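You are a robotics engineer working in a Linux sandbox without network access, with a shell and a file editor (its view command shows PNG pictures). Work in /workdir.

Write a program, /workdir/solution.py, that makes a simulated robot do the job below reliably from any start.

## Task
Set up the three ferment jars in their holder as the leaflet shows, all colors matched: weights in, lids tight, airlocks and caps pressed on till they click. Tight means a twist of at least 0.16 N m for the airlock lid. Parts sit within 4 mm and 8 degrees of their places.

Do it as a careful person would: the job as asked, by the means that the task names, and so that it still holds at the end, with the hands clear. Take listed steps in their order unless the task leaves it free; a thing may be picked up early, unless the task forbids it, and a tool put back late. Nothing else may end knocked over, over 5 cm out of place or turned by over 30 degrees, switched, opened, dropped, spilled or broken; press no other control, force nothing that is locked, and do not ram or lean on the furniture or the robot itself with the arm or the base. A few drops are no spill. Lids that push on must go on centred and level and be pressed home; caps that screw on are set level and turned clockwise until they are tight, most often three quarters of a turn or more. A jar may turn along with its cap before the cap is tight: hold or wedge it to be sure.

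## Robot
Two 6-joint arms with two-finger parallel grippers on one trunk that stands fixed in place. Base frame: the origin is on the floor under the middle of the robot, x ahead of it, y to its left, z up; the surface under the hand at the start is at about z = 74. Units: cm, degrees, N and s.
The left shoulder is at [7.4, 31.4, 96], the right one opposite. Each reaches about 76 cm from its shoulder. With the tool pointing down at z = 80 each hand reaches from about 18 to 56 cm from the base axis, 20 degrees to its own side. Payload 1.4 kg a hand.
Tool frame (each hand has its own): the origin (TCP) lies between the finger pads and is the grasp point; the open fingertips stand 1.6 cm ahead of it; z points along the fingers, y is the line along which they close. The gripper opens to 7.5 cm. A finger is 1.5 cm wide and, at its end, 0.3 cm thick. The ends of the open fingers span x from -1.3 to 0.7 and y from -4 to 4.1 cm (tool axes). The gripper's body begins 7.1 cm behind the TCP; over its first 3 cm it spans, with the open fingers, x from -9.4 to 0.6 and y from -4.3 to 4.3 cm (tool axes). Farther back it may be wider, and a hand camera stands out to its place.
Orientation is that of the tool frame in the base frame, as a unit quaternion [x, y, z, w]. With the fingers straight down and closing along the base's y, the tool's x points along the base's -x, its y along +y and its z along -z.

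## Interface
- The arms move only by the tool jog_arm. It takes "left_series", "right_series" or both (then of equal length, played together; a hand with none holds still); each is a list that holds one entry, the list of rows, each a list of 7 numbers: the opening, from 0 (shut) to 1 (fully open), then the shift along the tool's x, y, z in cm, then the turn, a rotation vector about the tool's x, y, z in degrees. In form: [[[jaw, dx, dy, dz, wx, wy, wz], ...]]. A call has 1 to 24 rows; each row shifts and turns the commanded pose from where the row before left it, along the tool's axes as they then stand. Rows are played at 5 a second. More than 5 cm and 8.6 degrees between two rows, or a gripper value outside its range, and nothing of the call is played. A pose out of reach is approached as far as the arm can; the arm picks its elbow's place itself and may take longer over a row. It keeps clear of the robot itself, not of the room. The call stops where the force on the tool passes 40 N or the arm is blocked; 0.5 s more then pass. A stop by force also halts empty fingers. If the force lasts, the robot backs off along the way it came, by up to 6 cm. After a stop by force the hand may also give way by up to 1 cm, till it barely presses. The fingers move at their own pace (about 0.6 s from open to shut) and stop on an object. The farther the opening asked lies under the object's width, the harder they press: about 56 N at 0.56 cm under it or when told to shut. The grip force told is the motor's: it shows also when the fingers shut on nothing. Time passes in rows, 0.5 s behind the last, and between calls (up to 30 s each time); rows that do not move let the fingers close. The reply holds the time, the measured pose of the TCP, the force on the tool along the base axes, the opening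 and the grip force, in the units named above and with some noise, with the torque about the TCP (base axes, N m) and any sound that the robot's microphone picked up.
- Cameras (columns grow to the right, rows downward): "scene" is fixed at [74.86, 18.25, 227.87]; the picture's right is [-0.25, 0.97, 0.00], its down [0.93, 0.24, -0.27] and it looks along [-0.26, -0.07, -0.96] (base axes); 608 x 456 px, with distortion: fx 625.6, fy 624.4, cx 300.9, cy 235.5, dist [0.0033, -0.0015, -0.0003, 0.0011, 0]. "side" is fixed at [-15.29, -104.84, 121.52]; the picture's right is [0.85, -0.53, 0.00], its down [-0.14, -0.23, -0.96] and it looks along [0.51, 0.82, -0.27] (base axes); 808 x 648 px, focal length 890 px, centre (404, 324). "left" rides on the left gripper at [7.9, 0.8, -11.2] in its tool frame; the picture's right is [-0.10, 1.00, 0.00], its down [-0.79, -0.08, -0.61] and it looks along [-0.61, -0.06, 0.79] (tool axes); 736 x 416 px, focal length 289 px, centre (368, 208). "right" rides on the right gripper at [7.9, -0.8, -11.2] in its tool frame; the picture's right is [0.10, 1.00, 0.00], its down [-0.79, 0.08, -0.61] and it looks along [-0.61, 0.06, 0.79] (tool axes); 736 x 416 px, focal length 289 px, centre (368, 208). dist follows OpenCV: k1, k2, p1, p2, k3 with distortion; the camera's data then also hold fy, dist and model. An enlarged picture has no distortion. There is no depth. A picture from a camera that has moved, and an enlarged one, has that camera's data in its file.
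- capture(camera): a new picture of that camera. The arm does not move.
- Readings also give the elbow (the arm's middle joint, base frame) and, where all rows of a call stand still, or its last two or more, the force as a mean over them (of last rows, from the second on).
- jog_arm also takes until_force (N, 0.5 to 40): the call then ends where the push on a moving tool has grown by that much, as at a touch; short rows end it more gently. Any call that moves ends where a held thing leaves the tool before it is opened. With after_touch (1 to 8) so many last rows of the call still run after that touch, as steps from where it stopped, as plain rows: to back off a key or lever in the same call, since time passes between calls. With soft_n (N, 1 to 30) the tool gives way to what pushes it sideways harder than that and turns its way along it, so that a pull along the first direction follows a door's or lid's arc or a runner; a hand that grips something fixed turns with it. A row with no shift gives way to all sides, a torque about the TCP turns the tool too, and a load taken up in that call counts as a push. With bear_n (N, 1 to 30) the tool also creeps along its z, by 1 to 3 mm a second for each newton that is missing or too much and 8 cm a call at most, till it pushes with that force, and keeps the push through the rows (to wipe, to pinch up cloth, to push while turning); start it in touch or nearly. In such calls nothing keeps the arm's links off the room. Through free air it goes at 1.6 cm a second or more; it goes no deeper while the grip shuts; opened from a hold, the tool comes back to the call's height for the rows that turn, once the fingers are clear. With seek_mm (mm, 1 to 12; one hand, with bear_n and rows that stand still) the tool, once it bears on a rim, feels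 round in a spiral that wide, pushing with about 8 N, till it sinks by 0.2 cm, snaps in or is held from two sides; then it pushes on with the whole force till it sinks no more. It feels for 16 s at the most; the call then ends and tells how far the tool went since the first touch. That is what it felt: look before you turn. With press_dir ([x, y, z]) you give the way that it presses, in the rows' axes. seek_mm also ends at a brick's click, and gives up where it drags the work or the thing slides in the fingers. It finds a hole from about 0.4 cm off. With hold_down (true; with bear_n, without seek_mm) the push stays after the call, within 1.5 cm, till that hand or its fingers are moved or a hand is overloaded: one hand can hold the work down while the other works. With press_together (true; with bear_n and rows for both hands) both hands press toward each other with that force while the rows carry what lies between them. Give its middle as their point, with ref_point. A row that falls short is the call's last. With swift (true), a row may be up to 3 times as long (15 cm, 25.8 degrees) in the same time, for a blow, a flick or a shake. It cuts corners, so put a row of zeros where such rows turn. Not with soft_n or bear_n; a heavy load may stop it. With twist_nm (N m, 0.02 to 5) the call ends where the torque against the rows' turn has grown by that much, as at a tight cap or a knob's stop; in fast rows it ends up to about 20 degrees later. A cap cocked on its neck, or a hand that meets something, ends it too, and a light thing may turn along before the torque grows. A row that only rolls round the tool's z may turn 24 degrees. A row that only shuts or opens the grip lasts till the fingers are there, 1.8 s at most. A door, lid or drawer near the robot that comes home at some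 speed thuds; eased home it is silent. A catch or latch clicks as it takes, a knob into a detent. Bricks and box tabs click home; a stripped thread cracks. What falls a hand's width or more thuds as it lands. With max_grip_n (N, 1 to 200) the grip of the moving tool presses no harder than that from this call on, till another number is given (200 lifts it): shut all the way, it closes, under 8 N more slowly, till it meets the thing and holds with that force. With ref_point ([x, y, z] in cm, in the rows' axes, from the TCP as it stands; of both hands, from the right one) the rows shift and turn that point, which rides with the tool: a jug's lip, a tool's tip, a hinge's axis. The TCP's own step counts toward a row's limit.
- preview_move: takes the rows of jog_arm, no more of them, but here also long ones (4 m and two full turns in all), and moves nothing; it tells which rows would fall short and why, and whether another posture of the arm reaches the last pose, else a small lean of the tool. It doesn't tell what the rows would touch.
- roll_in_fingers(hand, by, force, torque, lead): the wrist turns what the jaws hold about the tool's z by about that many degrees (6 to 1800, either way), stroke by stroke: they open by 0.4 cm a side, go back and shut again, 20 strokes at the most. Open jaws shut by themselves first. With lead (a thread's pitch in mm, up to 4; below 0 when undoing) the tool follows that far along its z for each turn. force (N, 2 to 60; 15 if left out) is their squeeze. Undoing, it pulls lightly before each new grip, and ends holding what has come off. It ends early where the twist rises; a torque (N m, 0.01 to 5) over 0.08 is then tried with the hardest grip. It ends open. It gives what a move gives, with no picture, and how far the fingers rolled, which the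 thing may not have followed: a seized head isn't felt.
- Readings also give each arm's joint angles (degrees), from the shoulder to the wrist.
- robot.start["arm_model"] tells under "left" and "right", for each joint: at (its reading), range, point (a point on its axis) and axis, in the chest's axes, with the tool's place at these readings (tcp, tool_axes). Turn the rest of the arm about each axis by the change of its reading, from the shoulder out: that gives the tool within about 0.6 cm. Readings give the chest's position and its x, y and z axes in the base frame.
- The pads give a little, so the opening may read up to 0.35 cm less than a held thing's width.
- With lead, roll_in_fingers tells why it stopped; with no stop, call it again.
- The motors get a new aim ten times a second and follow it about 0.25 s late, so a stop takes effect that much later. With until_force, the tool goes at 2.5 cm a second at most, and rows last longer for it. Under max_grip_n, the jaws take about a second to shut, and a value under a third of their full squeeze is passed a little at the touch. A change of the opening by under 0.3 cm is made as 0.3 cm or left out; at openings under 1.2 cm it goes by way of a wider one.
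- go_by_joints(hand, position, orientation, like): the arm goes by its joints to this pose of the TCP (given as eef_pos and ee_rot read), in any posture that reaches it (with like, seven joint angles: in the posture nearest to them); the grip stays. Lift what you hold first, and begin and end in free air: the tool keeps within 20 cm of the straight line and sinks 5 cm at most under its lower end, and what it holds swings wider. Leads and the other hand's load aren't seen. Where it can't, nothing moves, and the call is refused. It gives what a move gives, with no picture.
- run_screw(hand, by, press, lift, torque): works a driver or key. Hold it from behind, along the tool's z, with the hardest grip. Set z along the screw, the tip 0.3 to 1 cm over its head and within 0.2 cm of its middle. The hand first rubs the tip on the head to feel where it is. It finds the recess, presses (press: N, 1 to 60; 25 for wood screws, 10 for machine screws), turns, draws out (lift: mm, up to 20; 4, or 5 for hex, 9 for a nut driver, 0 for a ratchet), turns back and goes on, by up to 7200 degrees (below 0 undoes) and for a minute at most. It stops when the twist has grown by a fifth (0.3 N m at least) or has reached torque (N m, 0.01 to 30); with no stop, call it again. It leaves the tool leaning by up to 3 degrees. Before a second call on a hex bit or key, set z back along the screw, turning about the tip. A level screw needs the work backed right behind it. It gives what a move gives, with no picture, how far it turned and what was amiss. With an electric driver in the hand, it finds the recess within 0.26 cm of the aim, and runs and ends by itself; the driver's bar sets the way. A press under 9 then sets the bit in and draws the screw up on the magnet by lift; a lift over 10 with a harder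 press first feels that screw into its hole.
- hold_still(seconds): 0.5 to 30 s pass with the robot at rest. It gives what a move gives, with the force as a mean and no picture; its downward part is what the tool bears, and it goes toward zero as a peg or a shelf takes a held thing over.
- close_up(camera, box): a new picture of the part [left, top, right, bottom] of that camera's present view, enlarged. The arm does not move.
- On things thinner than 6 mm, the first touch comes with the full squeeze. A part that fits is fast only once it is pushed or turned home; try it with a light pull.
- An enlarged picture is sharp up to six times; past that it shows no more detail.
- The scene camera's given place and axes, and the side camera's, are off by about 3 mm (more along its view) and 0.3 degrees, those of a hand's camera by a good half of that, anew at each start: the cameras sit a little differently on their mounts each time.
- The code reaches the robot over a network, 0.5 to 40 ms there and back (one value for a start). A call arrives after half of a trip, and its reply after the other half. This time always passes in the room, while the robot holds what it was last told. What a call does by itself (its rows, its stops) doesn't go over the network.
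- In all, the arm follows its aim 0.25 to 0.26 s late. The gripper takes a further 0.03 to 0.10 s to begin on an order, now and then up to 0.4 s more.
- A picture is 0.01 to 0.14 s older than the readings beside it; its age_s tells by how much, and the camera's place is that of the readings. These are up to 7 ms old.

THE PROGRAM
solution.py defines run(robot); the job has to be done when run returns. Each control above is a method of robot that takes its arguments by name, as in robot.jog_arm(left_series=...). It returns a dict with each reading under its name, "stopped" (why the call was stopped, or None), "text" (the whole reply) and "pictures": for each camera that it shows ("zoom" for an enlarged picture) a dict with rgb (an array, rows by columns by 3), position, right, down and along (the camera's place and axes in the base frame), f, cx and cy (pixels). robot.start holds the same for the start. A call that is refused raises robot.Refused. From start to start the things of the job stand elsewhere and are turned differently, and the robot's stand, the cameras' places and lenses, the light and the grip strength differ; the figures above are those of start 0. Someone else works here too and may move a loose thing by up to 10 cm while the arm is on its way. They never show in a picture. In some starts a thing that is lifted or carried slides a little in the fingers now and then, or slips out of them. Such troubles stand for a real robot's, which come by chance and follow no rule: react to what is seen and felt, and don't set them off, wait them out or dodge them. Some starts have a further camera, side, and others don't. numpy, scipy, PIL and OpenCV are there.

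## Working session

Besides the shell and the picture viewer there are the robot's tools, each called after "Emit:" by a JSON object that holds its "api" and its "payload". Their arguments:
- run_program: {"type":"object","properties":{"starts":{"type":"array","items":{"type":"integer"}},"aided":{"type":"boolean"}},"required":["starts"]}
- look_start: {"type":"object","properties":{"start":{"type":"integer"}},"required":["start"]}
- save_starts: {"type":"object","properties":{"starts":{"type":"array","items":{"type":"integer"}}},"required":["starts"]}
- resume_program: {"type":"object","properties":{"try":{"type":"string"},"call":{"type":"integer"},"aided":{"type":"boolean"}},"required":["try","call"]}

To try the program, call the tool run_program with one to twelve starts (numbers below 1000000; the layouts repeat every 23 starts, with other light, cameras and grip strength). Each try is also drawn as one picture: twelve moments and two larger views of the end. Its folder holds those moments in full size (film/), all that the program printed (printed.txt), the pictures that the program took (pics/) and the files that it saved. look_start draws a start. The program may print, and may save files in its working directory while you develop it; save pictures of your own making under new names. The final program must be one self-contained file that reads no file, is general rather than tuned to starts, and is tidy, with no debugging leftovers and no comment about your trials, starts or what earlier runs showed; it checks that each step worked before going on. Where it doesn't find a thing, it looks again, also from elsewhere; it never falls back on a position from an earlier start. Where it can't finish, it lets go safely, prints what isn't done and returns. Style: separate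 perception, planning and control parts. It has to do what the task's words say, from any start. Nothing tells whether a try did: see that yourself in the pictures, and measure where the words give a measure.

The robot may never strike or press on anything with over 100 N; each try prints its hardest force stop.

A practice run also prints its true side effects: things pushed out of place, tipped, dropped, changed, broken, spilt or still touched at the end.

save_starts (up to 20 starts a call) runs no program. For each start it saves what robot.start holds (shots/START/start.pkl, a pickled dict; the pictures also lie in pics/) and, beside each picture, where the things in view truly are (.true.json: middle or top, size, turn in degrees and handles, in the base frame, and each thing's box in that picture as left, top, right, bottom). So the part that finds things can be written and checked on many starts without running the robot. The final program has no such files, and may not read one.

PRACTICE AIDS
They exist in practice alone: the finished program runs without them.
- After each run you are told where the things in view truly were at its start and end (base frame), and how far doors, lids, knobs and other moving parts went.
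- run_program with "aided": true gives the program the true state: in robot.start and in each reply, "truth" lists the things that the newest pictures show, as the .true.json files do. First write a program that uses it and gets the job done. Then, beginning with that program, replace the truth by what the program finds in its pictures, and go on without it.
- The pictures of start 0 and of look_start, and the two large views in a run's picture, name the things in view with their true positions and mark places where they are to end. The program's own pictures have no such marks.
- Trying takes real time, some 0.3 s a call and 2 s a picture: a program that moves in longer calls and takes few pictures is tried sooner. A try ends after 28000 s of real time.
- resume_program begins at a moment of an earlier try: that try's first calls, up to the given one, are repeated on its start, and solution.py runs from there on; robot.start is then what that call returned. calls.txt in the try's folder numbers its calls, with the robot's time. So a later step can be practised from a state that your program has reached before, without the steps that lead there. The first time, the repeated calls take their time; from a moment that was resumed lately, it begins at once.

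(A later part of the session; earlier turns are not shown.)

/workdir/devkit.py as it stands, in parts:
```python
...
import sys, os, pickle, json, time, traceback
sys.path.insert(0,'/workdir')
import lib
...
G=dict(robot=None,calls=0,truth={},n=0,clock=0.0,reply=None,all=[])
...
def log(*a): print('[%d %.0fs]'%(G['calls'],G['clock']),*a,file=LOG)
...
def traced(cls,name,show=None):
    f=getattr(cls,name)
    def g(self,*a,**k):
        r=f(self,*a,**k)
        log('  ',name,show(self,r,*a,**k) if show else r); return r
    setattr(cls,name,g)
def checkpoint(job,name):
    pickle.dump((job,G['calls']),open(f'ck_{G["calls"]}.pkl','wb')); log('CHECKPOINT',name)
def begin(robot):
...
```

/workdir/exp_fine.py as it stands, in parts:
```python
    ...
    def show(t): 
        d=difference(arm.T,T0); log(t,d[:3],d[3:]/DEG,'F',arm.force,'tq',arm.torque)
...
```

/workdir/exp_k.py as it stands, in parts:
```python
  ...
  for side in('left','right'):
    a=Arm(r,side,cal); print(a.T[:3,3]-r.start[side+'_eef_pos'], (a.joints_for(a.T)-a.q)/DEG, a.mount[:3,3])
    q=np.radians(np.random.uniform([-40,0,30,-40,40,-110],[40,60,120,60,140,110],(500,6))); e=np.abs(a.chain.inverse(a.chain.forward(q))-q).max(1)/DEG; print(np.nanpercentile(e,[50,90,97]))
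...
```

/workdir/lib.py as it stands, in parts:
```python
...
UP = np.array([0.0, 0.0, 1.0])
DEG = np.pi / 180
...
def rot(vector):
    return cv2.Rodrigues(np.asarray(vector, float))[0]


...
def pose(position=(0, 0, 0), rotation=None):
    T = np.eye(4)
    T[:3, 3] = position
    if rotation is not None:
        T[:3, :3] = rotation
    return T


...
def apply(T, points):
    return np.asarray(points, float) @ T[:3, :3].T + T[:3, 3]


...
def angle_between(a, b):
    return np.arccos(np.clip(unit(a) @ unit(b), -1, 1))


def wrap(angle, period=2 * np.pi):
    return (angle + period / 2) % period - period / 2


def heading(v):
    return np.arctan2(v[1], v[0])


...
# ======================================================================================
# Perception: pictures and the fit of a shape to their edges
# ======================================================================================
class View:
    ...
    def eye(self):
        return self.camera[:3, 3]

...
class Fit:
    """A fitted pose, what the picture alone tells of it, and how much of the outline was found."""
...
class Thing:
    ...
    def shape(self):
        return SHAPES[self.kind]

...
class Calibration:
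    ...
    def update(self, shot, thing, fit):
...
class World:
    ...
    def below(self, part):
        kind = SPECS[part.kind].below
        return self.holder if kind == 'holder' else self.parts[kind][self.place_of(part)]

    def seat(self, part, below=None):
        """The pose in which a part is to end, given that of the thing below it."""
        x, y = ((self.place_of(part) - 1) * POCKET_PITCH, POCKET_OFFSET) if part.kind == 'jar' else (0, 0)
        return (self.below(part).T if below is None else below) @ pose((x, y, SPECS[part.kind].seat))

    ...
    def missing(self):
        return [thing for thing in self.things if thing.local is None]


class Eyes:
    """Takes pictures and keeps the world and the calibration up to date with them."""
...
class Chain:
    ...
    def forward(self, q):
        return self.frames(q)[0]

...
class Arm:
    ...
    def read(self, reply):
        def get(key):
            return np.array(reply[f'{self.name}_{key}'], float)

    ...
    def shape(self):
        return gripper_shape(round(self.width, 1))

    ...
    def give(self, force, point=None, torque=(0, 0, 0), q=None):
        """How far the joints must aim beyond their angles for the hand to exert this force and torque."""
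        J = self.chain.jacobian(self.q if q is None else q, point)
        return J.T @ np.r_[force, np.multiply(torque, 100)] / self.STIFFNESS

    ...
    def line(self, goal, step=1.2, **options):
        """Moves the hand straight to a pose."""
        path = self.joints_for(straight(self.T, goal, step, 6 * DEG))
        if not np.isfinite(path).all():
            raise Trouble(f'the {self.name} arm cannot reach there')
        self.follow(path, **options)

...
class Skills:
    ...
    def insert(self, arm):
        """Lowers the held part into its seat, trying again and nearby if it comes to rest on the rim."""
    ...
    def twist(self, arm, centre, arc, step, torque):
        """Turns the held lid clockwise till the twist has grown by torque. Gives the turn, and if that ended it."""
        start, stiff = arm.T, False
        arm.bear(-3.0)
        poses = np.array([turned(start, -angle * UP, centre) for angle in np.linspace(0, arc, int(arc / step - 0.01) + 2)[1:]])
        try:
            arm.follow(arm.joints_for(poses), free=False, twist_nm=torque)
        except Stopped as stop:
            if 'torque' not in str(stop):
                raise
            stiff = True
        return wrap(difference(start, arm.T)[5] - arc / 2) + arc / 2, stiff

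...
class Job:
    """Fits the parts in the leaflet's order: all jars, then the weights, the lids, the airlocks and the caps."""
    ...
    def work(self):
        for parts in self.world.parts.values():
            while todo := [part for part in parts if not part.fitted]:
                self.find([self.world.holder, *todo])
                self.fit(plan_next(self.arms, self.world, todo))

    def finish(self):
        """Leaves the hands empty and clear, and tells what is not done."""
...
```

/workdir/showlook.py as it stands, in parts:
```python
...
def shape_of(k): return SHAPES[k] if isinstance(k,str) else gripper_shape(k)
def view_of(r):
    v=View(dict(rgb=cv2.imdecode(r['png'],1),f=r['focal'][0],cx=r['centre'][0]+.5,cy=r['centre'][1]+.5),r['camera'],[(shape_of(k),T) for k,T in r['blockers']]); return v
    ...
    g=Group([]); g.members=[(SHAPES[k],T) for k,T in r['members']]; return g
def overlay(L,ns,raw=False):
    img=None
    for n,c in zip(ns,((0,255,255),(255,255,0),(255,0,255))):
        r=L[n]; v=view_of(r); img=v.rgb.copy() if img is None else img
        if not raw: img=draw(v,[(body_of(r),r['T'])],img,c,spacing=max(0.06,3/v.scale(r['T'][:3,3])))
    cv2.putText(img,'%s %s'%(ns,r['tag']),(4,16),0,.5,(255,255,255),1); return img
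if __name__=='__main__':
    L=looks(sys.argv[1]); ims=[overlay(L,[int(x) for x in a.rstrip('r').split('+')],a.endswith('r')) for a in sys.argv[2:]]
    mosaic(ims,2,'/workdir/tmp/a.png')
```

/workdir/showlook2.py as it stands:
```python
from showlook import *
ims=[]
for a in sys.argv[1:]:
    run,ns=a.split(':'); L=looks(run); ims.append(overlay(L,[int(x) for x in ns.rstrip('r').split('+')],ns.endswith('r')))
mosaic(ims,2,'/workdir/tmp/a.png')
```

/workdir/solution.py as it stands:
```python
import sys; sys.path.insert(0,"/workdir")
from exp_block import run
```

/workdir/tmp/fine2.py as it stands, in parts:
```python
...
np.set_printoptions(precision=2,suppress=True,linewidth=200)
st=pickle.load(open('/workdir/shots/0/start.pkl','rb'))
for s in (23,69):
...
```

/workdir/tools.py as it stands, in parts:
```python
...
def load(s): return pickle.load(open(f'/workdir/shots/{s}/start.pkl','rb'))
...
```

```bash
cd /workdir && cat > exp_full.py <<'E'
from devkit import *
NAMES={'jar':'ferment jar','weight':'pickling weight','lid':'airlock lid','airlock':'airlock','cap':'airlock cap','holder':'jar holder'}
def tru(thing,T=None):
    at=apply(thing.T if T is None else T,thing.shape.middle)
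    c=[t for _,ts in reversed(G.get('recent',[])) for t in ts if t['name']==NAMES[thing.kind] or (thing.kind=='jar' and t['name'].endswith('ferment jar'))]
    return min(c,key=lambda t:round(np.linalg.norm(np.array(t['centre'])-at))) if c else None
def versus(w,part,seat):
    d=apply(part.T,part.shape.middle)-apply(seat,part.shape.middle)
    s='est %s lean %.1f'%(d,angle_between(part.T[:3,2],seat[:3,2])/DEG)
    b=w.below(part); p,q=tru(part),tru(b)
    if p and q:
        B=pose(np.array(q['centre'])-b.shape.middle,rot(UP*heading(b.T[:3,0])))
        if b.kind=='holder': B[:3,:3]=rot(UP*(heading(b.T[:3,0])+wrap(q['yaw']*DEG-heading(b.T[:3,0]),np.pi/2)))
        s+=' TRUE %s tilt %s/%s'%(np.array(p['centre'])-apply(w.seat(part,B),part.shape.middle),p['tilt'],q['tilt'])
    return s
def err(part):
    p=tru(part) if part.local is not None else None
    return 'est-true %s tilt %.0f/%s'%(apply(part.T,part.shape.middle)-p['centre'],angle_between(part.T[:3,2],UP)/DEG,p['tilt']) if p else ''
traced(Skills,'lower',lambda s,r,arm,goal:'h=%.2f lateral %s F %s'%(r,(arm.T[:2,3]-goal[:2,3]),arm.force))
traced(Skills,'shut',lambda s,r,arm,part,grip,sq:'%s w %.2f grip %s %s'%(part,arm.width,arm.reply[arm.name+'_grip_force'],err(part)))
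traced(Skills,'line_up',lambda s,r,arm,slide:versus(s.world,arm.held,r))
traced(Skills,'twist',lambda s,r,arm,c,arc,step,tq:'%.0f of %.0f stiff %s tq %s F %s w %.2f'%(r[0]/DEG,arc/DEG,r[1],arm.torque,arm.force,arm.width))
traced(Arm,'push',lambda s,r,f:'%.0f clicks %d F %s w %.2f at %s'%(f,s.clicks,s.force,s.width,s.T[:3,3]))
traced(Skills,'post_spotter',lambda s,r,arm,part:s.spotter and s.spotter.name)
_mis=lib.misfit
def misfit_(T,seat):
    r=_mis(T,seat); f=sys._getframe(1)
    if f.f_code.co_name=='confirm':
        part=f.f_locals['part']; old=part.T; part.T=T; log('   confirm',part,versus(f.f_locals['self'].world,part,seat)); part.T=old
    return r
lib.misfit=misfit_
def announce(cls,name,show):
    f=getattr(cls,name)
    def g(self,*a,**k):
        log(show(self,*a,**k)); return f(self,*a,**k)
    setattr(cls,name,g)
announce(Skills,'take_hold',lambda s,arm,part,grip,goal,sq:'HOLD %s %s h%.1f t%.0f at %s'%(part,arm.name,grip.height,grip.tilt,part.T[:3,3]))
announce(Skills,'set_down',lambda s,arm,spot:'SETDOWN %s'%spot[:3,3])
announce(Job,'survey',lambda s,p:'SURVEY missing %s'%[str(t) for t in s.world.missing()][:4])
_fit=Job.fit
def fit_(self,part):
    G['on']=True; checkpoint(self,str(part)); _fit(self,part)
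Job.fit=fit_
def pr(*a): log('PRINT',*a); print(*a)
lib.print=pr
def run(robot):
    job,resumed=begin(robot)
    try: job.work()
    except Trouble as t: pr('Giving up',t)
    except Exception: log(traceback.format_exc()); raise
    finally: job.finish()
E
echo 'import sys; sys.path.insert(0,"/workdir")
from exp_full import run' > solution.py
python3 - <<'E'
s=open('/workdir/showlook.py').read()
s=s.replace("def view_of(r):","def view_of(r,k=0):\n    r=r['views'][k] if 'views' in r else r")
s=s.replace("def overlay(L,ns,raw=False):","def overlay(L,ns,raw=False,k=0):").replace("v=view_of(r);","v=view_of(r,min(k,len(r.get('views',[0]))-1));")
s=s.replace("ims=[overlay(L,[int(x) for x in a.rstrip('r').split('+')],a.endswith('r'))","ims=[overlay(L,[int(x) for x in a.rstrip('rs').split('+')],'r' in a,int('s' in a))")
open('/workdir/showlook.py','w').write(s)
s=open('/workdir/showlook2.py').read()
s=s.replace("ns.rstrip('r').split('+')],ns.endswith('r'))","ns.rstrip('rs').split('+')],'r' in ns,int('s' in ns))")
open('/workdir/showlook2.py','w').write(s)
E
python3 -m pyflakes lib.py 2>&1 | head; cat > tmp/fake.py <<'E'
"""Dry run on a kinematic stand-in with perfect perception: finds crashes in the control flow."""
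import sys,pickle; sys.path.insert(0,'/workdir')
import lib
from lib import *
start=pickle.load(open('/workdir/shots/0/start.pkl','rb'))
class Fake:
    def __init__(s): s.start=start; s.job=None; s.n=0; s.tw=0; s.rows=0; s.calls=0; s.pics=0
    def reply(s,**k):
        r=dict(start); r.update(stopped=None,heard=None); r.update(k)
        for a in s.job.arms:
            q=a.aim-a.give(UP*a.load)
            if k.get('stopped'): q=a.q
            T=a.chain.forward(q); j=np.zeros(7); j[a.chain.real]=q/DEG
            r[a.name+'_joint angles']=j; r[a.name+'_eef_pos']=T[:3,3]; r[a.name+'_ee_rot']=Rotation.from_matrix(T[:3,:3]).as_quat()
            w=a.opening
            if w==0:
                f=sys._getframe(2)
                while f and 'grip' not in f.f_locals: f=f.f_back
                w=(f.f_locals['grip'] if f else a.grip).width
            r[a.name+'_width']=w
        return r
    def jog_arm(s,**k):
        s.calls+=1
        for n in('left','right'):
            for row in k.get(n+'_series',[[]])[0]:
                s.rows+=1; assert np.isfinite(row).all() and np.linalg.norm(row[1:4])<5 and np.linalg.norm(row[4:])<8.6,row
        if 'twist_nm' in k:
            s.tw+=1
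            if s.tw%5 in(4,0): return s.reply(stopped='the torque grew')
        return s.reply(heard='snap')
    def capture(s,camera,box=None):
        s.pics+=1; p=dict(start['pictures'][camera])
        for a in s.job.arms:
            if a.name==camera:
                C=a.chain.forward(a.q)@a.mount; p.update(position=C[:3,3],right=C[:3,0],down=C[:3,1],along=C[:3,2])
        return dict(pictures={camera:p,'zoom':p})
    close_up=capture
lib.search_pose=lambda views,shape,mean,*a,**k: Fit(mean,np.eye(6),.6,50,0)
Eyes.forget_moved=lambda s,x: []
for s in sys.argv[1:]:
    R=Fake(); job=R.job=Job(R)
    def mk(shots):
        for t,P in zip(job.world.things,pickle.load(open(f'/workdir/tmp/world{s}.pkl','rb'))):
            if t.local is None: t.T=P
    job.eyes.make_out=mk
    def lower(arm,goal,f=job.skills.lower): f(arm,goal); arm.line(goal); return 0
    job.skills.lower=lower
    try: job.work()
    except Trouble as t: print('give up',t)
    job.finish(); print(s,R.calls,'calls',R.rows,'rows',R.pics,'pics','sim %.0f s'%(R.calls*.5+R.rows*.2))
E
time python3 tmp/fake.py 24 2>&1 | tail -20
```

```text
python3.13: No module named pyflakes
All three jars are set up.
24 608 calls 2973 rows 263 pics sim 899 s
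real	1m24.826s
user	1m18.145s
sys	0m2.420s
```

Emit:
{"api": "run_program", "payload": {"starts": [24,25,27,29,33,35], "aided": true}}

```text
start 24: the program ran to its end; ended at 391 s after 279 calls; force stops 0; side effects: none; picture: runs/017_start24/film.png
truly, at the start (base frame, cm): jar holder middle [46.8, 15.6, 74.9], turned -35.0 degrees; cabbage ferment jar middle [59.3, 49.0, 80.2], turned -7.0 degrees; pickling weight middle [46.1, 55.8, 76.2], turned 81.0 degrees; beet ferment jar middle [60.9, 38.4, 80.2], turned -27.0 degrees; pickling weight middle [45.2, 45.9, 76.2], turned -1.0 degrees; carrot ferment jar middle [56.7, 59.2, 80.0], turned -34.0 degrees; pickling weight middle [51.9, 38.2, 76.2], turned 91.0 degrees; airlock lid middle [53.5, -27.9, 76.1], turned 156.0 degrees; airlock middle [63.5, -3.9, 76.4], turned 97.0 degrees; airlock cap middle [46.0, -16.5, 75.5], turned 90.0 degrees; airlock lid middle [53.9, -6.2, 76.1], turned 135.0 degrees; airlock middle [62.0, -16.5, 78.7], turned 90.0 degrees; airlock cap middle [46.0, -25.5, 75.5], turned 90.0 degrees; airlock lid middle [54.0, -16.5, 76.1], turned 90.0 degrees; airlock middle [61.2, -21.6, 76.4], turned 87.0 degrees; airlock cap middle [46.0, -7.5, 75.5], turned 90.0 degrees
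truly, at the end (base frame, cm): jar holder middle [46.8, 15.7, 74.9], turned -35.0 degrees; cabbage ferment jar middle [39.5, 22.1, 79.8], turned 56.0 degrees; pickling weight middle [47.6, 16.5, 83.4], turned 45.0 degrees; beet ferment jar middle [47.5, 16.7, 79.8], turned -33.0 degrees; pickling weight middle [39.6, 22.0, 83.4], turned -36.0 degrees; carrot ferment jar middle [55.5, 11.2, 79.8], turned -124.0 degrees; pickling weight middle [55.6, 11.2, 83.4], turned 56.0 degrees; airlock lid middle [53.5, -27.9, 76.1], turned 156.0 degrees; airlock middle [63.5, -3.9, 76.4], turned 97.0 degrees; airlock cap middle [46.0, -16.5, 75.5], turned 90.0 degrees; airlock lid middle [53.9, -6.2, 76.1], turned 135.0 degrees; airlock middle [62.0, -16.5, 78.7], turned 90.0 degrees; airlock cap middle [46.0, -25.5, 75.5], turned 90.0 degrees; airlock lid middle [55.5, 11.2, 85.8], turned 106.0 degrees; airlock middle [61.2, -21.6, 76.4], turned 87.0 degrees; airlock cap middle [46.0, -7.5, 75.5], turned 90.0 degrees
orange lid: the left arm has no clear route
orange lid: the left arm has no clear route
orange lid: the left arm has no clear route
orange lid: the left arm has no clear route
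orange lid: the left arm has no clear route
orange lid: the left arm has no clear route
orange lid: the left arm has no clear route
orange lid: the left arm has no clear route
Giving up the orange lid could not be fitted
Not done: green lid, purple lid, orange lid, green airlock, purple airlock, orange airlock, green cap, purple cap, orange cap.

start 25: the program ran to its end; ended at 550 s after 392 calls; force stops 0; side effects: none; picture: runs/017_start25/film.png
truly, at the start (base frame, cm): jar holder middle [51.2, 5.8, 74.9], turned 14.0 degrees; cabbage ferment jar middle [66.7, 28.9, 79.8], turned -6.0 degrees; pickling weight middle [48.5, 38.5, 76.2], turned 90.0 degrees; beet ferment jar middle [59.5, 20.5, 80.2], turned -90.0 degrees; pickling weight middle [50.2, 30.0, 76.2], turned 165.0 degrees; carrot ferment jar middle [58.4, 41.8, 80.2], turned -110.0 degrees; pickling weight middle [51.7, 23.2, 76.2], turned -120.0 degrees; airlock lid middle [54.0, -40.5, 76.1], turned 90.0 degrees; airlock middle [61.9, -15.8, 75.8], turned 143.0 degrees; airlock cap middle [44.8, -30.5, 75.5], turned 110.0 degrees; airlock lid middle [54.0, -22.5, 76.1], turned 90.0 degrees; airlock middle [70.1, -27.6, 75.6], turned -176.0 degrees; airlock cap middle [45.8, -37.6, 75.5], turned -23.0 degrees; airlock lid middle [54.0, -31.5, 76.1], turned 90.0 degrees; airlock middle [64.8, -35.0, 76.3], turned -87.0 degrees; airlock cap middle [46.0, -22.5, 75.5], turned 90.0 degrees
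truly, at the end (base frame, cm): jar holder middle [51.3, 5.8, 74.9], turned 13.0 degrees; cabbage ferment jar middle [41.7, 4.7, 79.8], turned -77.0 degrees; pickling weight middle [41.7, 4.7, 83.4], turned 101.0 degrees; beet ferment jar middle [51.1, 7.0, 79.8], turned -77.0 degrees; pickling weight middle [51.1, 6.8, 83.4], turned 129.0 degrees; carrot ferment jar middle [60.4, 9.2, 79.8], turned -168.0 degrees; pickling weight middle [60.5, 9.2, 83.4], turned -139.0 degrees; airlock lid middle [54.0, -40.5, 76.1], turned 90.0 degrees; airlock middle [61.9, -15.8, 75.8], turned 143.0 degrees; airlock cap middle [44.8, -30.5, 75.5], turned 110.0 degrees; airlock lid middle [51.1, 7.0, 85.8], turned 173.0 degrees; airlock middle [70.1, -27.6, 75.6], turned -176.0 degrees; airlock cap middle [45.8, -37.6, 75.5], turned -23.0 degrees; airlock lid middle [60.4, 9.2, 85.2], turned -32.0 degrees; airlock middle [64.8, -35.0, 76.3], turned -87.0 degrees; airlock cap middle [46.0, -22.5, 75.5], turned 90.0 degrees
purple lid: the left arm has no clear route
purple lid: the left arm has no clear route
purple lid: the left arm has no clear route
purple lid: the left arm has no clear route
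purple lid: the left arm has no clear route
purple lid: the left arm has no clear route
purple lid: the left arm has no clear route
purple lid: the left arm has no clear route
Giving up the purple lid could not be fitted
Not done: green lid, purple lid, green airlock, purple airlock, orange airlock, green cap, purple cap, orange cap.

start 27: the program ran to its end; ended at 1108 s after 811 calls; force stops 0; side effects: none; picture: runs/017_start27/film.png
truly, at the start (base frame, cm): jar holder middle [52.0, 12.9, 74.9], turned -4.0 degrees; cabbage ferment jar middle [56.6, 44.4, 80.2], turned -106.0 degrees; pickling weight middle [44.3, 54.0, 76.2], turned 177.0 degrees; beet ferment jar middle [59.9, 31.1, 80.2], turned 70.0 degrees; pickling weight middle [43.9, 46.1, 76.2], turned -33.0 degrees; carrot ferment jar middle [55.2, 56.4, 80.2], turned 135.0 degrees; pickling weight middle [49.4, 33.3, 76.2], turned -138.0 degrees; airlock lid middle [51.4, -26.0, 76.1], turned -11.0 degrees; airlock middle [70.9, -9.6, 75.6], turned 164.0 degrees; airlock cap middle [44.8, -15.3, 75.5], turned 4.0 degrees; airlock lid middle [54.0, -7.5, 76.1], turned 90.0 degrees; airlock middle [61.4, 4.4, 75.6], turned -58.0 degrees; airlock cap middle [43.8, -23.1, 75.5], turned 83.0 degrees; airlock lid middle [55.7, -15.9, 76.1], turned 12.0 degrees; airlock middle [57.8, -20.1, 76.4], turned 130.0 degrees; airlock cap middle [44.8, -7.6, 75.5], turned 138.0 degrees
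truly, at the end (base frame, cm): jar holder middle [51.8, 12.9, 74.9], turned -4.0 degrees; cabbage ferment jar middle [42.3, 14.6, 79.8], turned 175.0 degrees; pickling weight middle [52.0, 14.0, 83.4], turned 163.0 degrees; beet ferment jar middle [51.9, 14.1, 79.8], turned 87.0 degrees; pickling weight middle [42.2, 14.6, 83.4], turned -40.0 degrees; carrot ferment jar middle [61.4, 13.5, 79.8], turned 85.0 degrees; pickling weight middle [61.5, 13.4, 83.4], turned 166.0 degrees; airlock lid middle [51.4, -26.0, 76.1], turned -11.0 degrees; airlock middle [70.9, -9.6, 75.6], turned 164.0 degrees; airlock cap middle [44.8, -15.3, 75.5], turned 4.0 degrees; airlock lid middle [54.0, -7.5, 76.1], turned 90.0 degrees; airlock middle [61.3, 4.5, 75.6], turned -59.0 degrees; airlock cap middle [43.8, -23.1, 75.5], turned 83.0 degrees; airlock lid middle [61.4, 13.5, 85.4], turned -12.0 degrees; airlock middle [57.8, -20.1, 76.4], turned 130.0 degrees; airlock cap middle [44.8, -7.6, 75.5], turned 138.0 degrees
green jar: stopped in row 4 (left hand): the held thing left the tool; the commanded pose is now the measured one
orange lid: the fingers closed to 2.1 cm on the orange lid
orange lid: the fingers closed to 2.1 cm on the orange lid
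orange lid: stopped in row 2 (left hand): the held thing left the tool; the commanded pose is now the measured one
orange lid: not found: orange lid
orange lid: not found: orange lid
orange lid: not found: orange lid
orange lid: not found: orange lid
orange lid: not found: orange lid
Giving up the orange lid could not be fitted
Not done: green lid, purple lid, orange lid, green airlock, purple airlock, orange airlock, green cap, purple cap, orange cap.

start 29: the program ran to its end; ended at 568 s after 392 calls; force stops 0; side effects: none; picture: runs/017_start29/film.png
truly, at the start (base frame, cm): jar holder middle [56.0, 12.4, 74.9], turned -156.0 degrees; cabbage ferment jar middle [66.0, 44.3, 79.9], turned -168.0 degrees; pickling weight middle [45.7, 54.4, 76.2], turned -21.0 degrees; beet ferment jar middle [59.5, 35.5, 80.2], turned -90.0 degrees; pickling weight middle [44.5, 41.9, 76.2], turned -12.0 degrees; carrot ferment jar middle [61.0, 59.3, 79.9], turned 60.0 degrees; pickling weight middle [52.4, 32.6, 76.2], turned -15.0 degrees; airlock lid middle [53.1, -25.2, 76.1], turned 87.0 degrees; airlock middle [70.9, -6.6, 75.6], turned 177.0 degrees; airlock cap middle [43.6, -16.6, 75.5], turned -75.0 degrees; airlock lid middle [57.5, -8.1, 76.1], turned -9.0 degrees; airlock middle [62.1, -19.8, 76.4], turned 93.0 degrees; airlock cap middle [44.1, -24.8, 75.5], turned -56.0 degrees; airlock lid middle [53.5, -16.3, 76.1], turned 87.0 degrees; airlock middle [61.1, -25.6, 78.7], turned 87.0 degrees; airlock cap middle [43.7, -8.9, 75.5], turned 19.0 degrees
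truly, at the end (base frame, cm): jar holder middle [55.5, 12.4, 74.9], turned -155.0 degrees; cabbage ferment jar middle [64.7, 15.4, 79.8], turned -156.0 degrees; pickling weight middle [47.3, 7.1, 83.4], turned -86.0 degrees; beet ferment jar middle [56.0, 11.3, 79.8], turned -156.0 degrees; pickling weight middle [64.8, 15.3, 83.4], turned -4.0 degrees; carrot ferment jar middle [47.3, 7.3, 79.8], turned 26.0 degrees; pickling weight middle [56.2, 11.3, 83.4], turned -37.0 degrees; airlock lid middle [64.7, 15.4, 85.2], turned -85.0 degrees; airlock middle [70.9, -6.6, 75.6], turned 177.0 degrees; airlock cap middle [43.6, -16.6, 75.5], turned -75.0 degrees; airlock lid middle [56.0, 11.3, 85.8], turned -14.0 degrees; airlock middle [62.1, -19.8, 76.4], turned 93.0 degrees; airlock cap middle [44.1, -24.8, 75.5], turned -56.0 degrees; airlock lid middle [53.5, -16.3, 76.1], turned 87.0 degrees; airlock middle [61.1, -25.6, 78.7], turned 87.0 degrees; airlock cap middle [43.7, -8.9, 75.5], turned 19.0 degrees
purple lid: the left arm has no clear route
purple lid: the left arm has no clear route
purple lid: the left arm has no clear route
purple lid: the left arm has no clear route
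purple lid: the left arm has no clear route
purple lid: the left arm has no clear route
purple lid: the left arm has no clear route
purple lid: the left arm has no clear route
Giving up the purple lid could not be fitted
Not done: purple lid, orange lid, green airlock, purple airlock, orange airlock, green cap, purple cap, orange cap.

start 33: the program ran to its end; ended at 643 s after 465 calls; force stops 0; side effects: none; picture: runs/017_start33/film.png
truly, at the start (base frame, cm): jar holder middle [41.7, 0.0, 74.9], turned 94.0 degrees; cabbage ferment jar middle [51.9, 31.4, 80.2], turned -10.0 degrees; pickling weight middle [40.5, 38.4, 76.2], turned 126.0 degrees; beet ferment jar middle [57.8, 19.2, 80.2], turned 168.0 degrees; pickling weight middle [38.8, 28.4, 76.2], turned 37.0 degrees; carrot ferment jar middle [60.5, 39.7, 80.0], turned -154.0 degrees; pickling weight middle [45.8, 19.1, 76.2], turned -9.0 degrees; airlock lid middle [45.2, -39.2, 76.1], turned 89.0 degrees; airlock middle [66.5, -25.1, 75.6], turned 174.0 degrees; airlock cap middle [39.3, -25.0, 75.5], turned -52.0 degrees; airlock lid middle [47.0, -23.7, 76.1], turned 78.0 degrees; airlock middle [65.5, -32.3, 75.6], turned 179.0 degrees; airlock cap middle [38.6, -40.2, 75.5], turned 0.0 degrees; airlock lid middle [51.7, -31.7, 76.1], turned 90.0 degrees; airlock middle [50.5, -40.4, 76.4], turned 178.0 degrees; airlock cap middle [58.8, -18.8, 75.3], turned 78.0 degrees
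truly, at the end (base frame, cm): jar holder middle [41.6, 0.0, 74.9], turned 93.0 degrees; cabbage ferment jar middle [41.0, -9.6, 79.8], turned -86.0 degrees; pickling weight middle [41.0, -9.7, 83.4], turned -10.0 degrees; beet ferment jar middle [40.4, 0.0, 79.8], turned -179.0 degrees; pickling weight middle [40.3, -0.2, 83.4], turned -110.0 degrees; carrot ferment jar middle [39.8, 9.5, 79.8], turned 94.0 degrees; pickling weight middle [39.8, 9.5, 83.4], turned -6.0 degrees; airlock lid middle [45.2, -39.2, 76.1], turned 89.0 degrees; airlock middle [66.5, -25.1, 75.6], turned 174.0 degrees; airlock cap middle [39.3, -25.0, 75.5], turned -52.0 degrees; airlock lid middle [40.4, 0.0, 85.2], turned -11.0 degrees; airlock middle [65.5, -32.3, 75.6], turned 179.0 degrees; airlock cap middle [38.6, -40.2, 75.5], turned -1.0 degrees; airlock lid middle [51.7, -31.7, 76.1], turned 90.0 degrees; airlock middle [50.4, -40.4, 76.4], turned 178.0 degrees; airlock cap middle [58.8, -18.8, 75.3], turned 78.0 degrees
purple lid: the left arm has no clear route
purple lid: the left arm has no clear route
purple lid: the left arm has no clear route
purple lid: the left arm has no clear route
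purple lid: the left arm has no clear route
purple lid: the left arm has no clear route
purple lid: the left arm has no clear route
purple lid: the left arm has no clear route
Giving up the purple lid could not be fitted
Not done: green lid, purple lid, orange lid, green airlock, purple airlock, orange airlock, green cap, purple cap, orange cap.

start 35: the program ran to its end; ended at 459 s after 327 calls; force stops 0; side effects: none; picture: runs/017_start35/film.png
truly, at the start (base frame, cm): jar holder middle [47.7, 2.1, 74.9], turned -8.0 degrees; cabbage ferment jar middle [51.3, 40.5, 80.2], turned 116.0 degrees; pickling weight middle [46.9, 53.3, 76.0], turned -143.0 degrees; beet ferment jar middle [61.2, 28.9, 80.2], turned -138.0 degrees; pickling weight middle [66.3, 40.9, 75.4], turned 12.0 degrees; carrot ferment jar middle [57.8, 51.9, 80.2], turned -133.0 degrees; pickling weight middle [51.2, 31.1, 76.2], turned -178.0 degrees; airlock lid middle [54.0, -30.5, 76.1], turned 90.0 degrees; airlock middle [60.7, -16.3, 76.4], turned -121.0 degrees; airlock cap middle [45.5, -17.8, 75.5], turned 108.0 degrees; airlock lid middle [54.0, -12.5, 76.1], turned 90.0 degrees; airlock middle [71.9, -23.1, 75.6], turned 178.0 degrees; airlock cap middle [46.3, -32.2, 75.5], turned -154.0 degrees; airlock lid middle [54.0, -21.5, 76.1], turned 90.0 degrees; airlock middle [62.0, -30.5, 78.7], turned 90.0 degrees; airlock cap middle [45.9, -9.6, 75.5], turned -56.0 degrees
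truly, at the end (base frame, cm): jar holder middle [47.5, 2.2, 74.9], turned -8.0 degrees; cabbage ferment jar middle [38.2, 4.6, 79.8], turned 81.0 degrees; pickling weight middle [57.2, 2.0, 83.4], turned 170.0 degrees; beet ferment jar middle [47.8, 3.3, 79.8], turned 173.0 degrees; pickling weight middle [38.3, 4.5, 83.4], turned 4.0 degrees; carrot ferment jar middle [57.2, 2.1, 79.8], turned 173.0 degrees; pickling weight middle [47.8, 3.1, 83.4], turned 174.0 degrees; airlock lid middle [54.0, -30.5, 76.1], turned 90.0 degrees; airlock middle [60.7, -16.3, 76.4], turned -121.0 degrees; airlock cap middle [45.5, -17.8, 75.5], turned 108.0 degrees; airlock lid middle [54.0, -12.5, 76.1], turned 90.0 degrees; airlock middle [71.9, -23.1, 75.6], turned 178.0 degrees; airlock cap middle [46.3, -32.2, 75.5], turned -154.0 degrees; airlock lid middle [49.3, -24.3, 76.1], turned 90.0 degrees; airlock middle [62.0, -30.5, 78.7], turned 90.0 degrees; airlock cap middle [45.9, -9.6, 75.5], turned -56.0 degrees
orange lid: the fingers closed to 0.0 cm on the orange lid
orange lid: the fingers closed to 0.0 cm on the orange lid
orange lid: the fingers closed to 0.0 cm on the orange lid
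orange lid: the fingers closed to 0.0 cm on the orange lid
orange lid: the fingers closed to 0.0 cm on the orange lid
orange lid: the fingers closed to 0.0 cm on the orange lid
orange lid: the fingers closed to 0.0 cm on the orange lid
orange lid: the orange lid is not where it was
Giving up the orange lid could not be fitted
Not done: green lid, purple lid, orange lid, green airlock, purple airlock, orange airlock, green cap, purple cap, orange cap.
```

```bash
cd /workdir; ./L 017_start25 0 999 'look|CHECK' | cut -c1-150
```

```text
[0 0s] SURVEY missing ['holder', 'parts tray', 'jar tray', 'leaflet']
[19 25s] HOLD orange jar left h9.8 t42 at [58.38 41.73 74.71]
[25 56s] shut orange jar w 5.02 grip 35.3 est-true [0.23 -0.15 -0.14] tilt 0/0
[31 68s] post_spotter right
[33 68s] line_up est [-0.51 -0.1 2.85] lean 1.2 TRUE [-0.52 -0.19 2.8] tilt 1/0
[37 72s] line_up est [-0.4 0.01 1.48] lean 1.5 TRUE [-0.42 -0.09 1.4] tilt 1/0
[45 78s] line_up est [0.26 -0.32 2.48] lean 1.1 TRUE [0.28 -0.39 2.4] tilt 1/0
[52 83s] line_up est [-0.26 -0.01 1.57] lean 0.4 TRUE [-0.22 -0.09 1.5] tilt 0/0
[57 88s] lower h=-0.13 lateral [0.06 0.21] F [3.8 -1.1 3.5]
[61 93s] post_spotter right
[63 93s] confirm orange jar est [-0. 0.01 0.02] lean 0.1 TRUE [0.02 -0.03 -0.] tilt 0/0
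[63 93s] HOLD purple jar left h9.8 t28 at [59.49 20.43 74.79]
[73 110s] shut purple jar w 5.02 grip 35.0 est-true [0.07 -0.19 -0.12] tilt 0/1
[79 121s] post_spotter right
[81 121s] line_up est [-0.49 -0.03 2.49] lean 0.5 TRUE [-0.53 0.03 2.8] tilt 0/0
[86 126s] line_up est [-0.3 0.08 1.99] lean 0.9 TRUE [-0.23 0.13 2.1] tilt 2/0
[94 132s] line_up est [-0.05 0.1 1.8] lean 0.2 TRUE [0.07 0.03 1.8] tilt 1/0
[100 138s] lower h=-0.15 lateral [-0.01 0.04] F [-5.7 3.1 3.5]
[104 143s] post_spotter right
[106 143s] confirm purple jar est [0.01 -0. 0.01] lean 0.6 TRUE [0.17 0.03 -0.] tilt 0/0
[106 143s] HOLD green jar left h9.8 t49 at [65.73 28.77 74.53]
[116 161s] shut green jar w 5.07 grip 34.7 est-true [0.1 -0.15 -0.01] tilt 10/10
[122 174s] post_spotter right
[124 174s] line_up est [-0.48 -0.03 3.03] lean 2.0 TRUE [-0.38 -0.01 2.9] tilt 2/0
[129 178s] line_up est [-0.13 -0.1 1.73] lean 1.1 TRUE [-0.08 -0.01 1.6] tilt 1/0
[138 185s] line_up est [-0.1 -0.02 1.9] lean 0.5 TRUE [-0.08 0.09 1.8] tilt 2/0
[144 192s] lower h=0.01 lateral [0.03 -0.05] F [0.1 0.5 2.]
[148 196s] post_spotter right
[150 196s] confirm green jar est [0.05 0.04 0.02] lean 0.4 TRUE [0.12 -0.11 -0.] tilt 0/0
[150 196s] HOLD weight left h2.5 t40 at [51.6 23.13 74.78]
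[159 215s] shut weight w 1.27 grip 21.1 est-true [-0.1 -0.08 -0.14] tilt 0/0
[165 225s] post_spotter right
[167 225s] line_up est [0.17 0.26 4.59] lean 0.2 TRUE [0.2 0.3 4.65] tilt 0/0
[172 229s] line_up est [0.08 -0.15 3.74] lean 0.5 TRUE [0. -0.1 3.85] tilt 0/0
[179 235s] line_up est [-0.19 -0.25 3.79] lean 0.1 TRUE [-0.2 -0.2 3.85] tilt 0/0
[186 240s] line_up est [0.07 -0.06 3.88] lean 0.7 TRUE [0.1 0. 3.95] tilt 1/0
[191 246s] lower h=-0.17 lateral [0.01 -0.33] F [2.9 -0.8 5.8]
[195 250s] post_spotter right
[197 250s] confirm weight est [0.08 -0.13 0.01] lean 0.3 TRUE [0. -0.1 0.05] tilt 0/0
[197 250s] HOLD weight left h2.5 t25 at [50.11 29.89 74.74]
[204 266s] shut weight w 1.27 grip 21.6 est-true [-0.12 -0.29 -0.11] tilt 1/0
[210 276s] post_spotter right
[212 276s] line_up est [-0.05 0.06 4.59] lean 0.4 TRUE [-0.1 0. 4.65] tilt 0/0
[217 281s] line_up est [-0.12 -0.09 3.74] lean 0.0 TRUE [-0.1 -0.2 3.85] tilt 0/0
[222 288s] lower h=-0.14 lateral [-0.05 -0.08] F [-0.6 0.1 2.8]
[226 291s] post_spotter right
[228 291s] confirm weight est [-0. -0.15 0.] lean 0.3 TRUE [0. -0.2 0.05] tilt 0/0
[228 291s] HOLD weight left h2.5 t15 at [48.42 38.38 74.74]
[235 307s] shut weight w 1.30 grip 22.8 est-true [-0.15 -0.28 -0.02] tilt 1/0
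[242 320s] post_spotter right
[244 320s] line_up est [-0.03 -0.25 4.84] lean 1.5 TRUE [0. -0.2 4.85] tilt 1/0
[249 324s] line_up est [-0.08 -0.01 3.7] lean 1.2 TRUE [-0.1 0. 3.75] tilt 1/0
[254 331s] lower h=-0.06 lateral [-0.11 -0.11] F [4.5 -3. 5.5]
[258 335s] post_spotter right
[260 335s] confirm weight est [-0. -0.08 0.03] lean 0.3 TRUE [0. -0.1 0.05] tilt 0/0
[260 335s] HOLD orange lid right h1.1 t55 at [53.87 -31.44 74.83]
[267 352s] shut orange lid w 5.69 grip 26.9 est-true [0.16 -0.22 -0.06] tilt 0/0
[273 365s] post_spotter left
[275 365s] line_up est [-0.27 -0.21 2.73] lean 0.9 TRUE [-0.4 -0.2 2.8] tilt 0/0
[281 371s] line_up est [0.04 -0.01 1.71] lean 0.6 TRUE [-0.1 0. 1.8] tilt 1/0
[285 376s] lower h=-0.22 lateral [0.06 0.06] F [-2.9 -3.8 2.6]
[287 376s] line_up est [0.01 0.01 0.51] lean 0.7 TRUE [0. 0. 0.6] tilt 0/0
[290 381s] HOLD orange lid left h1.1 t50 at [60.31 9.03 84.5]
[298 398s] shut orange lid w 5.72 grip 34.9 est-true [0.17 0.01 -0.01] tilt 0/0
[300 406s] twist 110 of 110 stiff False tq [-0.05 -0.09 0.04] F [-7.1 0.4 2.7] w 5.72
[306 415s] shut orange lid w 5.75 grip 34.5 est-true [0.28 -0.14 -0.08] tilt 1/0
[308 420s] twist 110 of 110 stiff False tq [-0.11 -0.19 0.06] F [-7.1 0.5 2.2] w 5.75
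[314 430s] shut orange lid w 5.69 grip 34.7 est-true [0.19 -0.14 -0.08] tilt 0/0
[316 436s] twist 110 of 110 stiff False tq [-0.15 0.04 0.06] F [-4.7 0.3 3.] w 5.69
[320 444s] shut orange lid w 5.69 grip 38.8 est-true [0.26 -0.24 -0.09] tilt 0/1
[322 448s] twist 110 of 110 stiff False tq [-0.04 -0.16 0.07] F [-6.3 1.1 2.8] w 5.69
[328 458s] shut orange lid w 5.72 grip 34.1 est-true [0.27 -0.14 0.06] tilt 0/0
[330 463s] ODD jog_arm {'stopped': 'stopped in row 14 (left hand): the torque grew by the amount asked; th'}
[330 463s] twist 88 of 110 stiff True tq [0.17 0.03 0.01] F [2.6 0. 1.4] w 5.72
[336 471s] shut orange lid w 5.69 grip 34.7 est-true [0.24 -0.26 0.07] tilt 1/0
[338 474s] ODD jog_arm {'stopped': 'stopped in row 5 (left hand): the torque grew by the amount asked; the'}
[338 474s] twist 5 of 40 stiff True tq [0.03 -0.01 0.02] F [-4.4 2.9 -0.8] w 5.69
[344 484s] post_spotter right
[346 484s] confirm orange lid est [-0.02 0.02 -0.03] lean 0.5 TRUE [0. 0. 0.] tilt 0/0
[346 484s] HOLD purple lid right h1.1 t35 at [53.91 -22.41 74.74]
[353 500s] shut purple lid w 5.67 grip 27.5 est-true [0.14 -0.02 0.05] tilt 0/0
[359 512s] post_spotter left
[361 512s] line_up est [0.3 0.27 2.73] lean 0.8 TRUE [0.2 0.2 2.8] tilt 0/0
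[366 516s] line_up est [-0.15 0.14 1.74] lean 0.5 TRUE [-0.2 0.1 1.8] tilt 1/0
[373 522s] line_up est [-0.05 -0.21 1.75] lean 0.2 TRUE [0. -0.2 1.8] tilt 1/0
[379 527s] line_up est [0.02 -0.21 1.91] lean 0.1 TRUE [0. -0.2 1.9] tilt 2/0
[385 533s] lower h=-0.08 lateral [0.08 -0.15] F [1.3 0.2 2.9]
[387 533s] line_up est [0.02 -0.09 0.55] lean 1.8 TRUE [0. -0.1 0.6] tilt 0/0
[390 538s] HOLD purple lid left h1.1 t35 at [51. 6.89 84.5]
[391 544s] PRINT purple lid: the left arm has no clear route
[391 544s] HOLD purple lid left h1.1 t35 at [51. 6.89 84.5]
[391 544s] PRINT purple lid: the left arm has no clear route
[391 544s] HOLD purple lid left h1.1 t35 at [51. 6.89 84.5]
[391 544s] PRINT purple lid: the left arm has no clear route
[391 544s] HOLD purple lid left h1.1 t35 at [51. 6.89 84.5]
[391 544s] PRINT purple lid: the left arm has no clear route
[391 544s] HOLD purple lid left h1.1 t35 at [51. 6.89 84.5]
[391 544s] PRINT purple lid: the left arm has no clear route
[391 544s] HOLD purple lid left h1.1 t35 at [51. 6.89 84.5]
[391 544s] PRINT purple lid: the left arm has no clear route
[391 544s] HOLD purple lid left h1.1 t35 at [51. 6.89 84.5]
[391 544s] PRINT purple lid: the left arm has no clear route
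[391 544s] HOLD purple lid left h1.1 t35 at [51. 6.89 84.5]
[391 544s] PRINT purple lid: the left arm has no clear route
[391 544s] PRINT Giving up the purple lid could not be fitted
[392 550s] PRINT Not done: green lid, purple lid, green airlock, purple airlock, orange airlock, green cap, purple cap, orange cap.
```

```bash
cd /workdir && ./L 017_start25 160 190 'CHECK' | cut -c1-150;  ./L 017_start25 355 388 'CHECK' | cut -c1-150
```

```text
[163 220s] look 60 follow_boards holder x1 score 0.54 len 53 surp 8.3 [0.03 -0.31 -0.08] [-0. -0.2 -0.5]
[165 225s] look 61 follow_boards holder x1 score 0.63 len 289 surp 6.1 [0.18 0.05 0.11] [0.3 -0. 0.7]
[165 225s] post_spotter right
[166 225s] look 62 view_seat jar x1 score 0.53 len 44 surp 2.9 [-0.12 -0.19 0.09] [-0.2 -0.4 -0.6]
[167 225s] look 63 view_seat jar x1 score 0.58 len 58 surp 0.6 [0.01 0.07 0.12] [0. -0.2 -0.]
[167 225s] look 64 measure_held weight x2 score 0.55 len 29 surp 0.2 [0.02 0.05 -0.08] [0. -0.2 0.]
[167 225s] line_up est [0.17 0.26 4.59] lean 0.2 TRUE [0.2 0.3 4.65] tilt 0/0
[171 229s] look 65 view_seat jar x1 score 0.53 len 50 surp 2.7 [-0.13 -0.17 0.1] [-0.1 -0.3 -0.6]
[172 229s] look 66 view_seat jar x1 score 0.60 len 56 surp 0.7 [0.01 0.04 0.14] [0. -0.2 0.]
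[172 229s] look 67 measure_held weight x2 score 0.46 len 30 surp 0.8 [0.09 -0.03 -0.05] [0.1 -0.2 -0.]
[172 229s] line_up est [0.08 -0.15 3.74] lean 0.5 TRUE [0. -0.1 3.85] tilt 0/0
[178 235s] look 68 view_seat jar x1 score 0.54 len 51 surp 1.6 [0.01 0.06 0.12] [-0.3 -0.3 -0.4]
[179 235s] look 69 view_seat jar x1 score 0.59 len 56 surp 0.7 [0.01 0.03 0.15] [0. -0.2 0.]
[179 235s] look 70 measure_held weight x2 score 0.60 len 30 surp 0.7 [-0.09 0.03 0.05] [-0.1 0.2 0.]
[179 235s] line_up est [-0.19 -0.25 3.79] lean 0.1 TRUE [-0.2 -0.2 3.85] tilt 0/0
[185 240s] look 71 view_seat jar x1 score 0.53 len 48 surp 1.1 [-0.05 0.1 0.07] [-0.2 -0.2 -0.4]
[186 240s] look 72 view_seat jar x1 score 0.60 len 56 surp 0.7 [-0. 0.04 0.14] [0. -0.2 -0.]
[186 240s] look 73 measure_held weight x2 score 0.61 len 30 surp 0.0 [-0.01 0. 0.01] [-0.1 0.1 0.]
[186 240s] line_up est [0.07 -0.06 3.88] lean 0.7 TRUE [0.1 0. 3.95] tilt 1/0
[357 507s] look 139 follow_boards holder x1 score 0.50 len 160 surp 2.2 [0.02 0.21 0.05] [0.1 0.1 0.]
[357 507s] look 140 follow_boards jar tray x1 score 0.75 len 49 surp 3.0 [0.08 0.2 0.18] [0.3 -0.2 0.1]
[359 512s] look 141 follow_boards holder x1 score 0.51 len 208 surp 8.8 [-0.42 -0.11 -0.1] [0.1 0.2 0.3]
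[359 512s] look 142 follow_boards jar tray x1 score 0.75 len 42 surp 4.3 [-0.08 -0.11 -0.19] [-0.1 0.3 -0.2]
[359 512s] post_spotter left
[360 512s] look 143 view_seat jar x1 score 0.54 len 51 surp 2.5 [0.15 0.11 0.1] [0.6 0.1 -0.1]
[361 512s] look 144 view_seat jar x1 score 0.64 len 51 surp 2.9 [0.14 -0.42 -0.17] [-0.2 0. -0.]
[361 512s] look 145 measure_held lid x2 score 0.48 len 33 surp 0.9 [0.19 0.17 -0.12] [-0.4 0.1 0.]
[361 512s] line_up est [0.3 0.27 2.73] lean 0.8 TRUE [0.2 0.2 2.8] tilt 0/0
[365 516s] look 146 view_seat jar x1 score 0.53 len 52 surp 9.4 [0.37 -0.11 0.22] [0.7 -0.1 -0.5]
[366 516s] look 147 view_seat jar x1 score 0.64 len 49 surp 2.3 [0.12 -0.39 -0.16] [-0.2 0. -0.]
[366 516s] look 148 measure_held lid x2 score 0.45 len 33 surp 1.1 [-0.07 -0.08 0.06] [0. 0.2 -0.]
[366 516s] line_up est [-0.15 0.14 1.74] lean 0.5 TRUE [-0.2 0.1 1.8] tilt 1/0
[372 522s] look 149 view_seat jar x1 score 0.54 len 52 surp 6.9 [0.29 -0.01 0.21] [0.6 -0.1 -0.5]
[373 522s] look 150 view_seat jar x1 score 0.64 len 49 surp 2.3 [0.13 -0.39 -0.16] [-0.2 0. -0.]
[373 522s] look 151 measure_held lid x2 score 0.45 len 33 surp 0.6 [-0.05 -0.06 0.03] [-0.2 0.5 0.]
[373 522s] line_up est [-0.05 -0.21 1.75] lean 0.2 TRUE [0. -0.2 1.8] tilt 1/0
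[378 527s] look 152 view_seat jar x1 score 0.55 len 52 surp 1.2 [0.11 0.07 0.02] [0.5 -0.2 -0.3]
[379 527s] look 153 view_seat jar x1 score 0.63 len 50 surp 2.2 [0.15 -0.37 -0.14] [-0.2 0. 0.]
[379 527s] look 154 measure_held lid x2 score 0.52 len 33 surp 0.1 [0.02 0.02 -0.02] [0.1 -0.1 0.]
[379 527s] line_up est [0.02 -0.21 1.91] lean 0.1 TRUE [0. -0.2 1.9] tilt 2/0
[385 533s] lower h=-0.08 lateral [0.08 -0.15] F [1.3 0.2 2.9]
[386 533s] look 155 view_seat jar x1 score 0.55 len 51 surp 3.4 [0.2 -0.07 0.09] [0.7 -0.4 -0.6]
[387 533s] look 156 view_seat jar x1 score 0.65 len 45 surp 1.5 [0.11 -0.29 -0.1] [-0.1 -0.2 -0.]
[387 533s] look 157 measure_held lid x2 score 0.46 len 33 surp 0.7 [-0.01 -0.12 0.04] [-1. 1.1 0.]
[387 533s] line_up est [0.02 -0.09 0.55] lean 1.8 TRUE [0. -0.1 0.6] tilt 0/0
```

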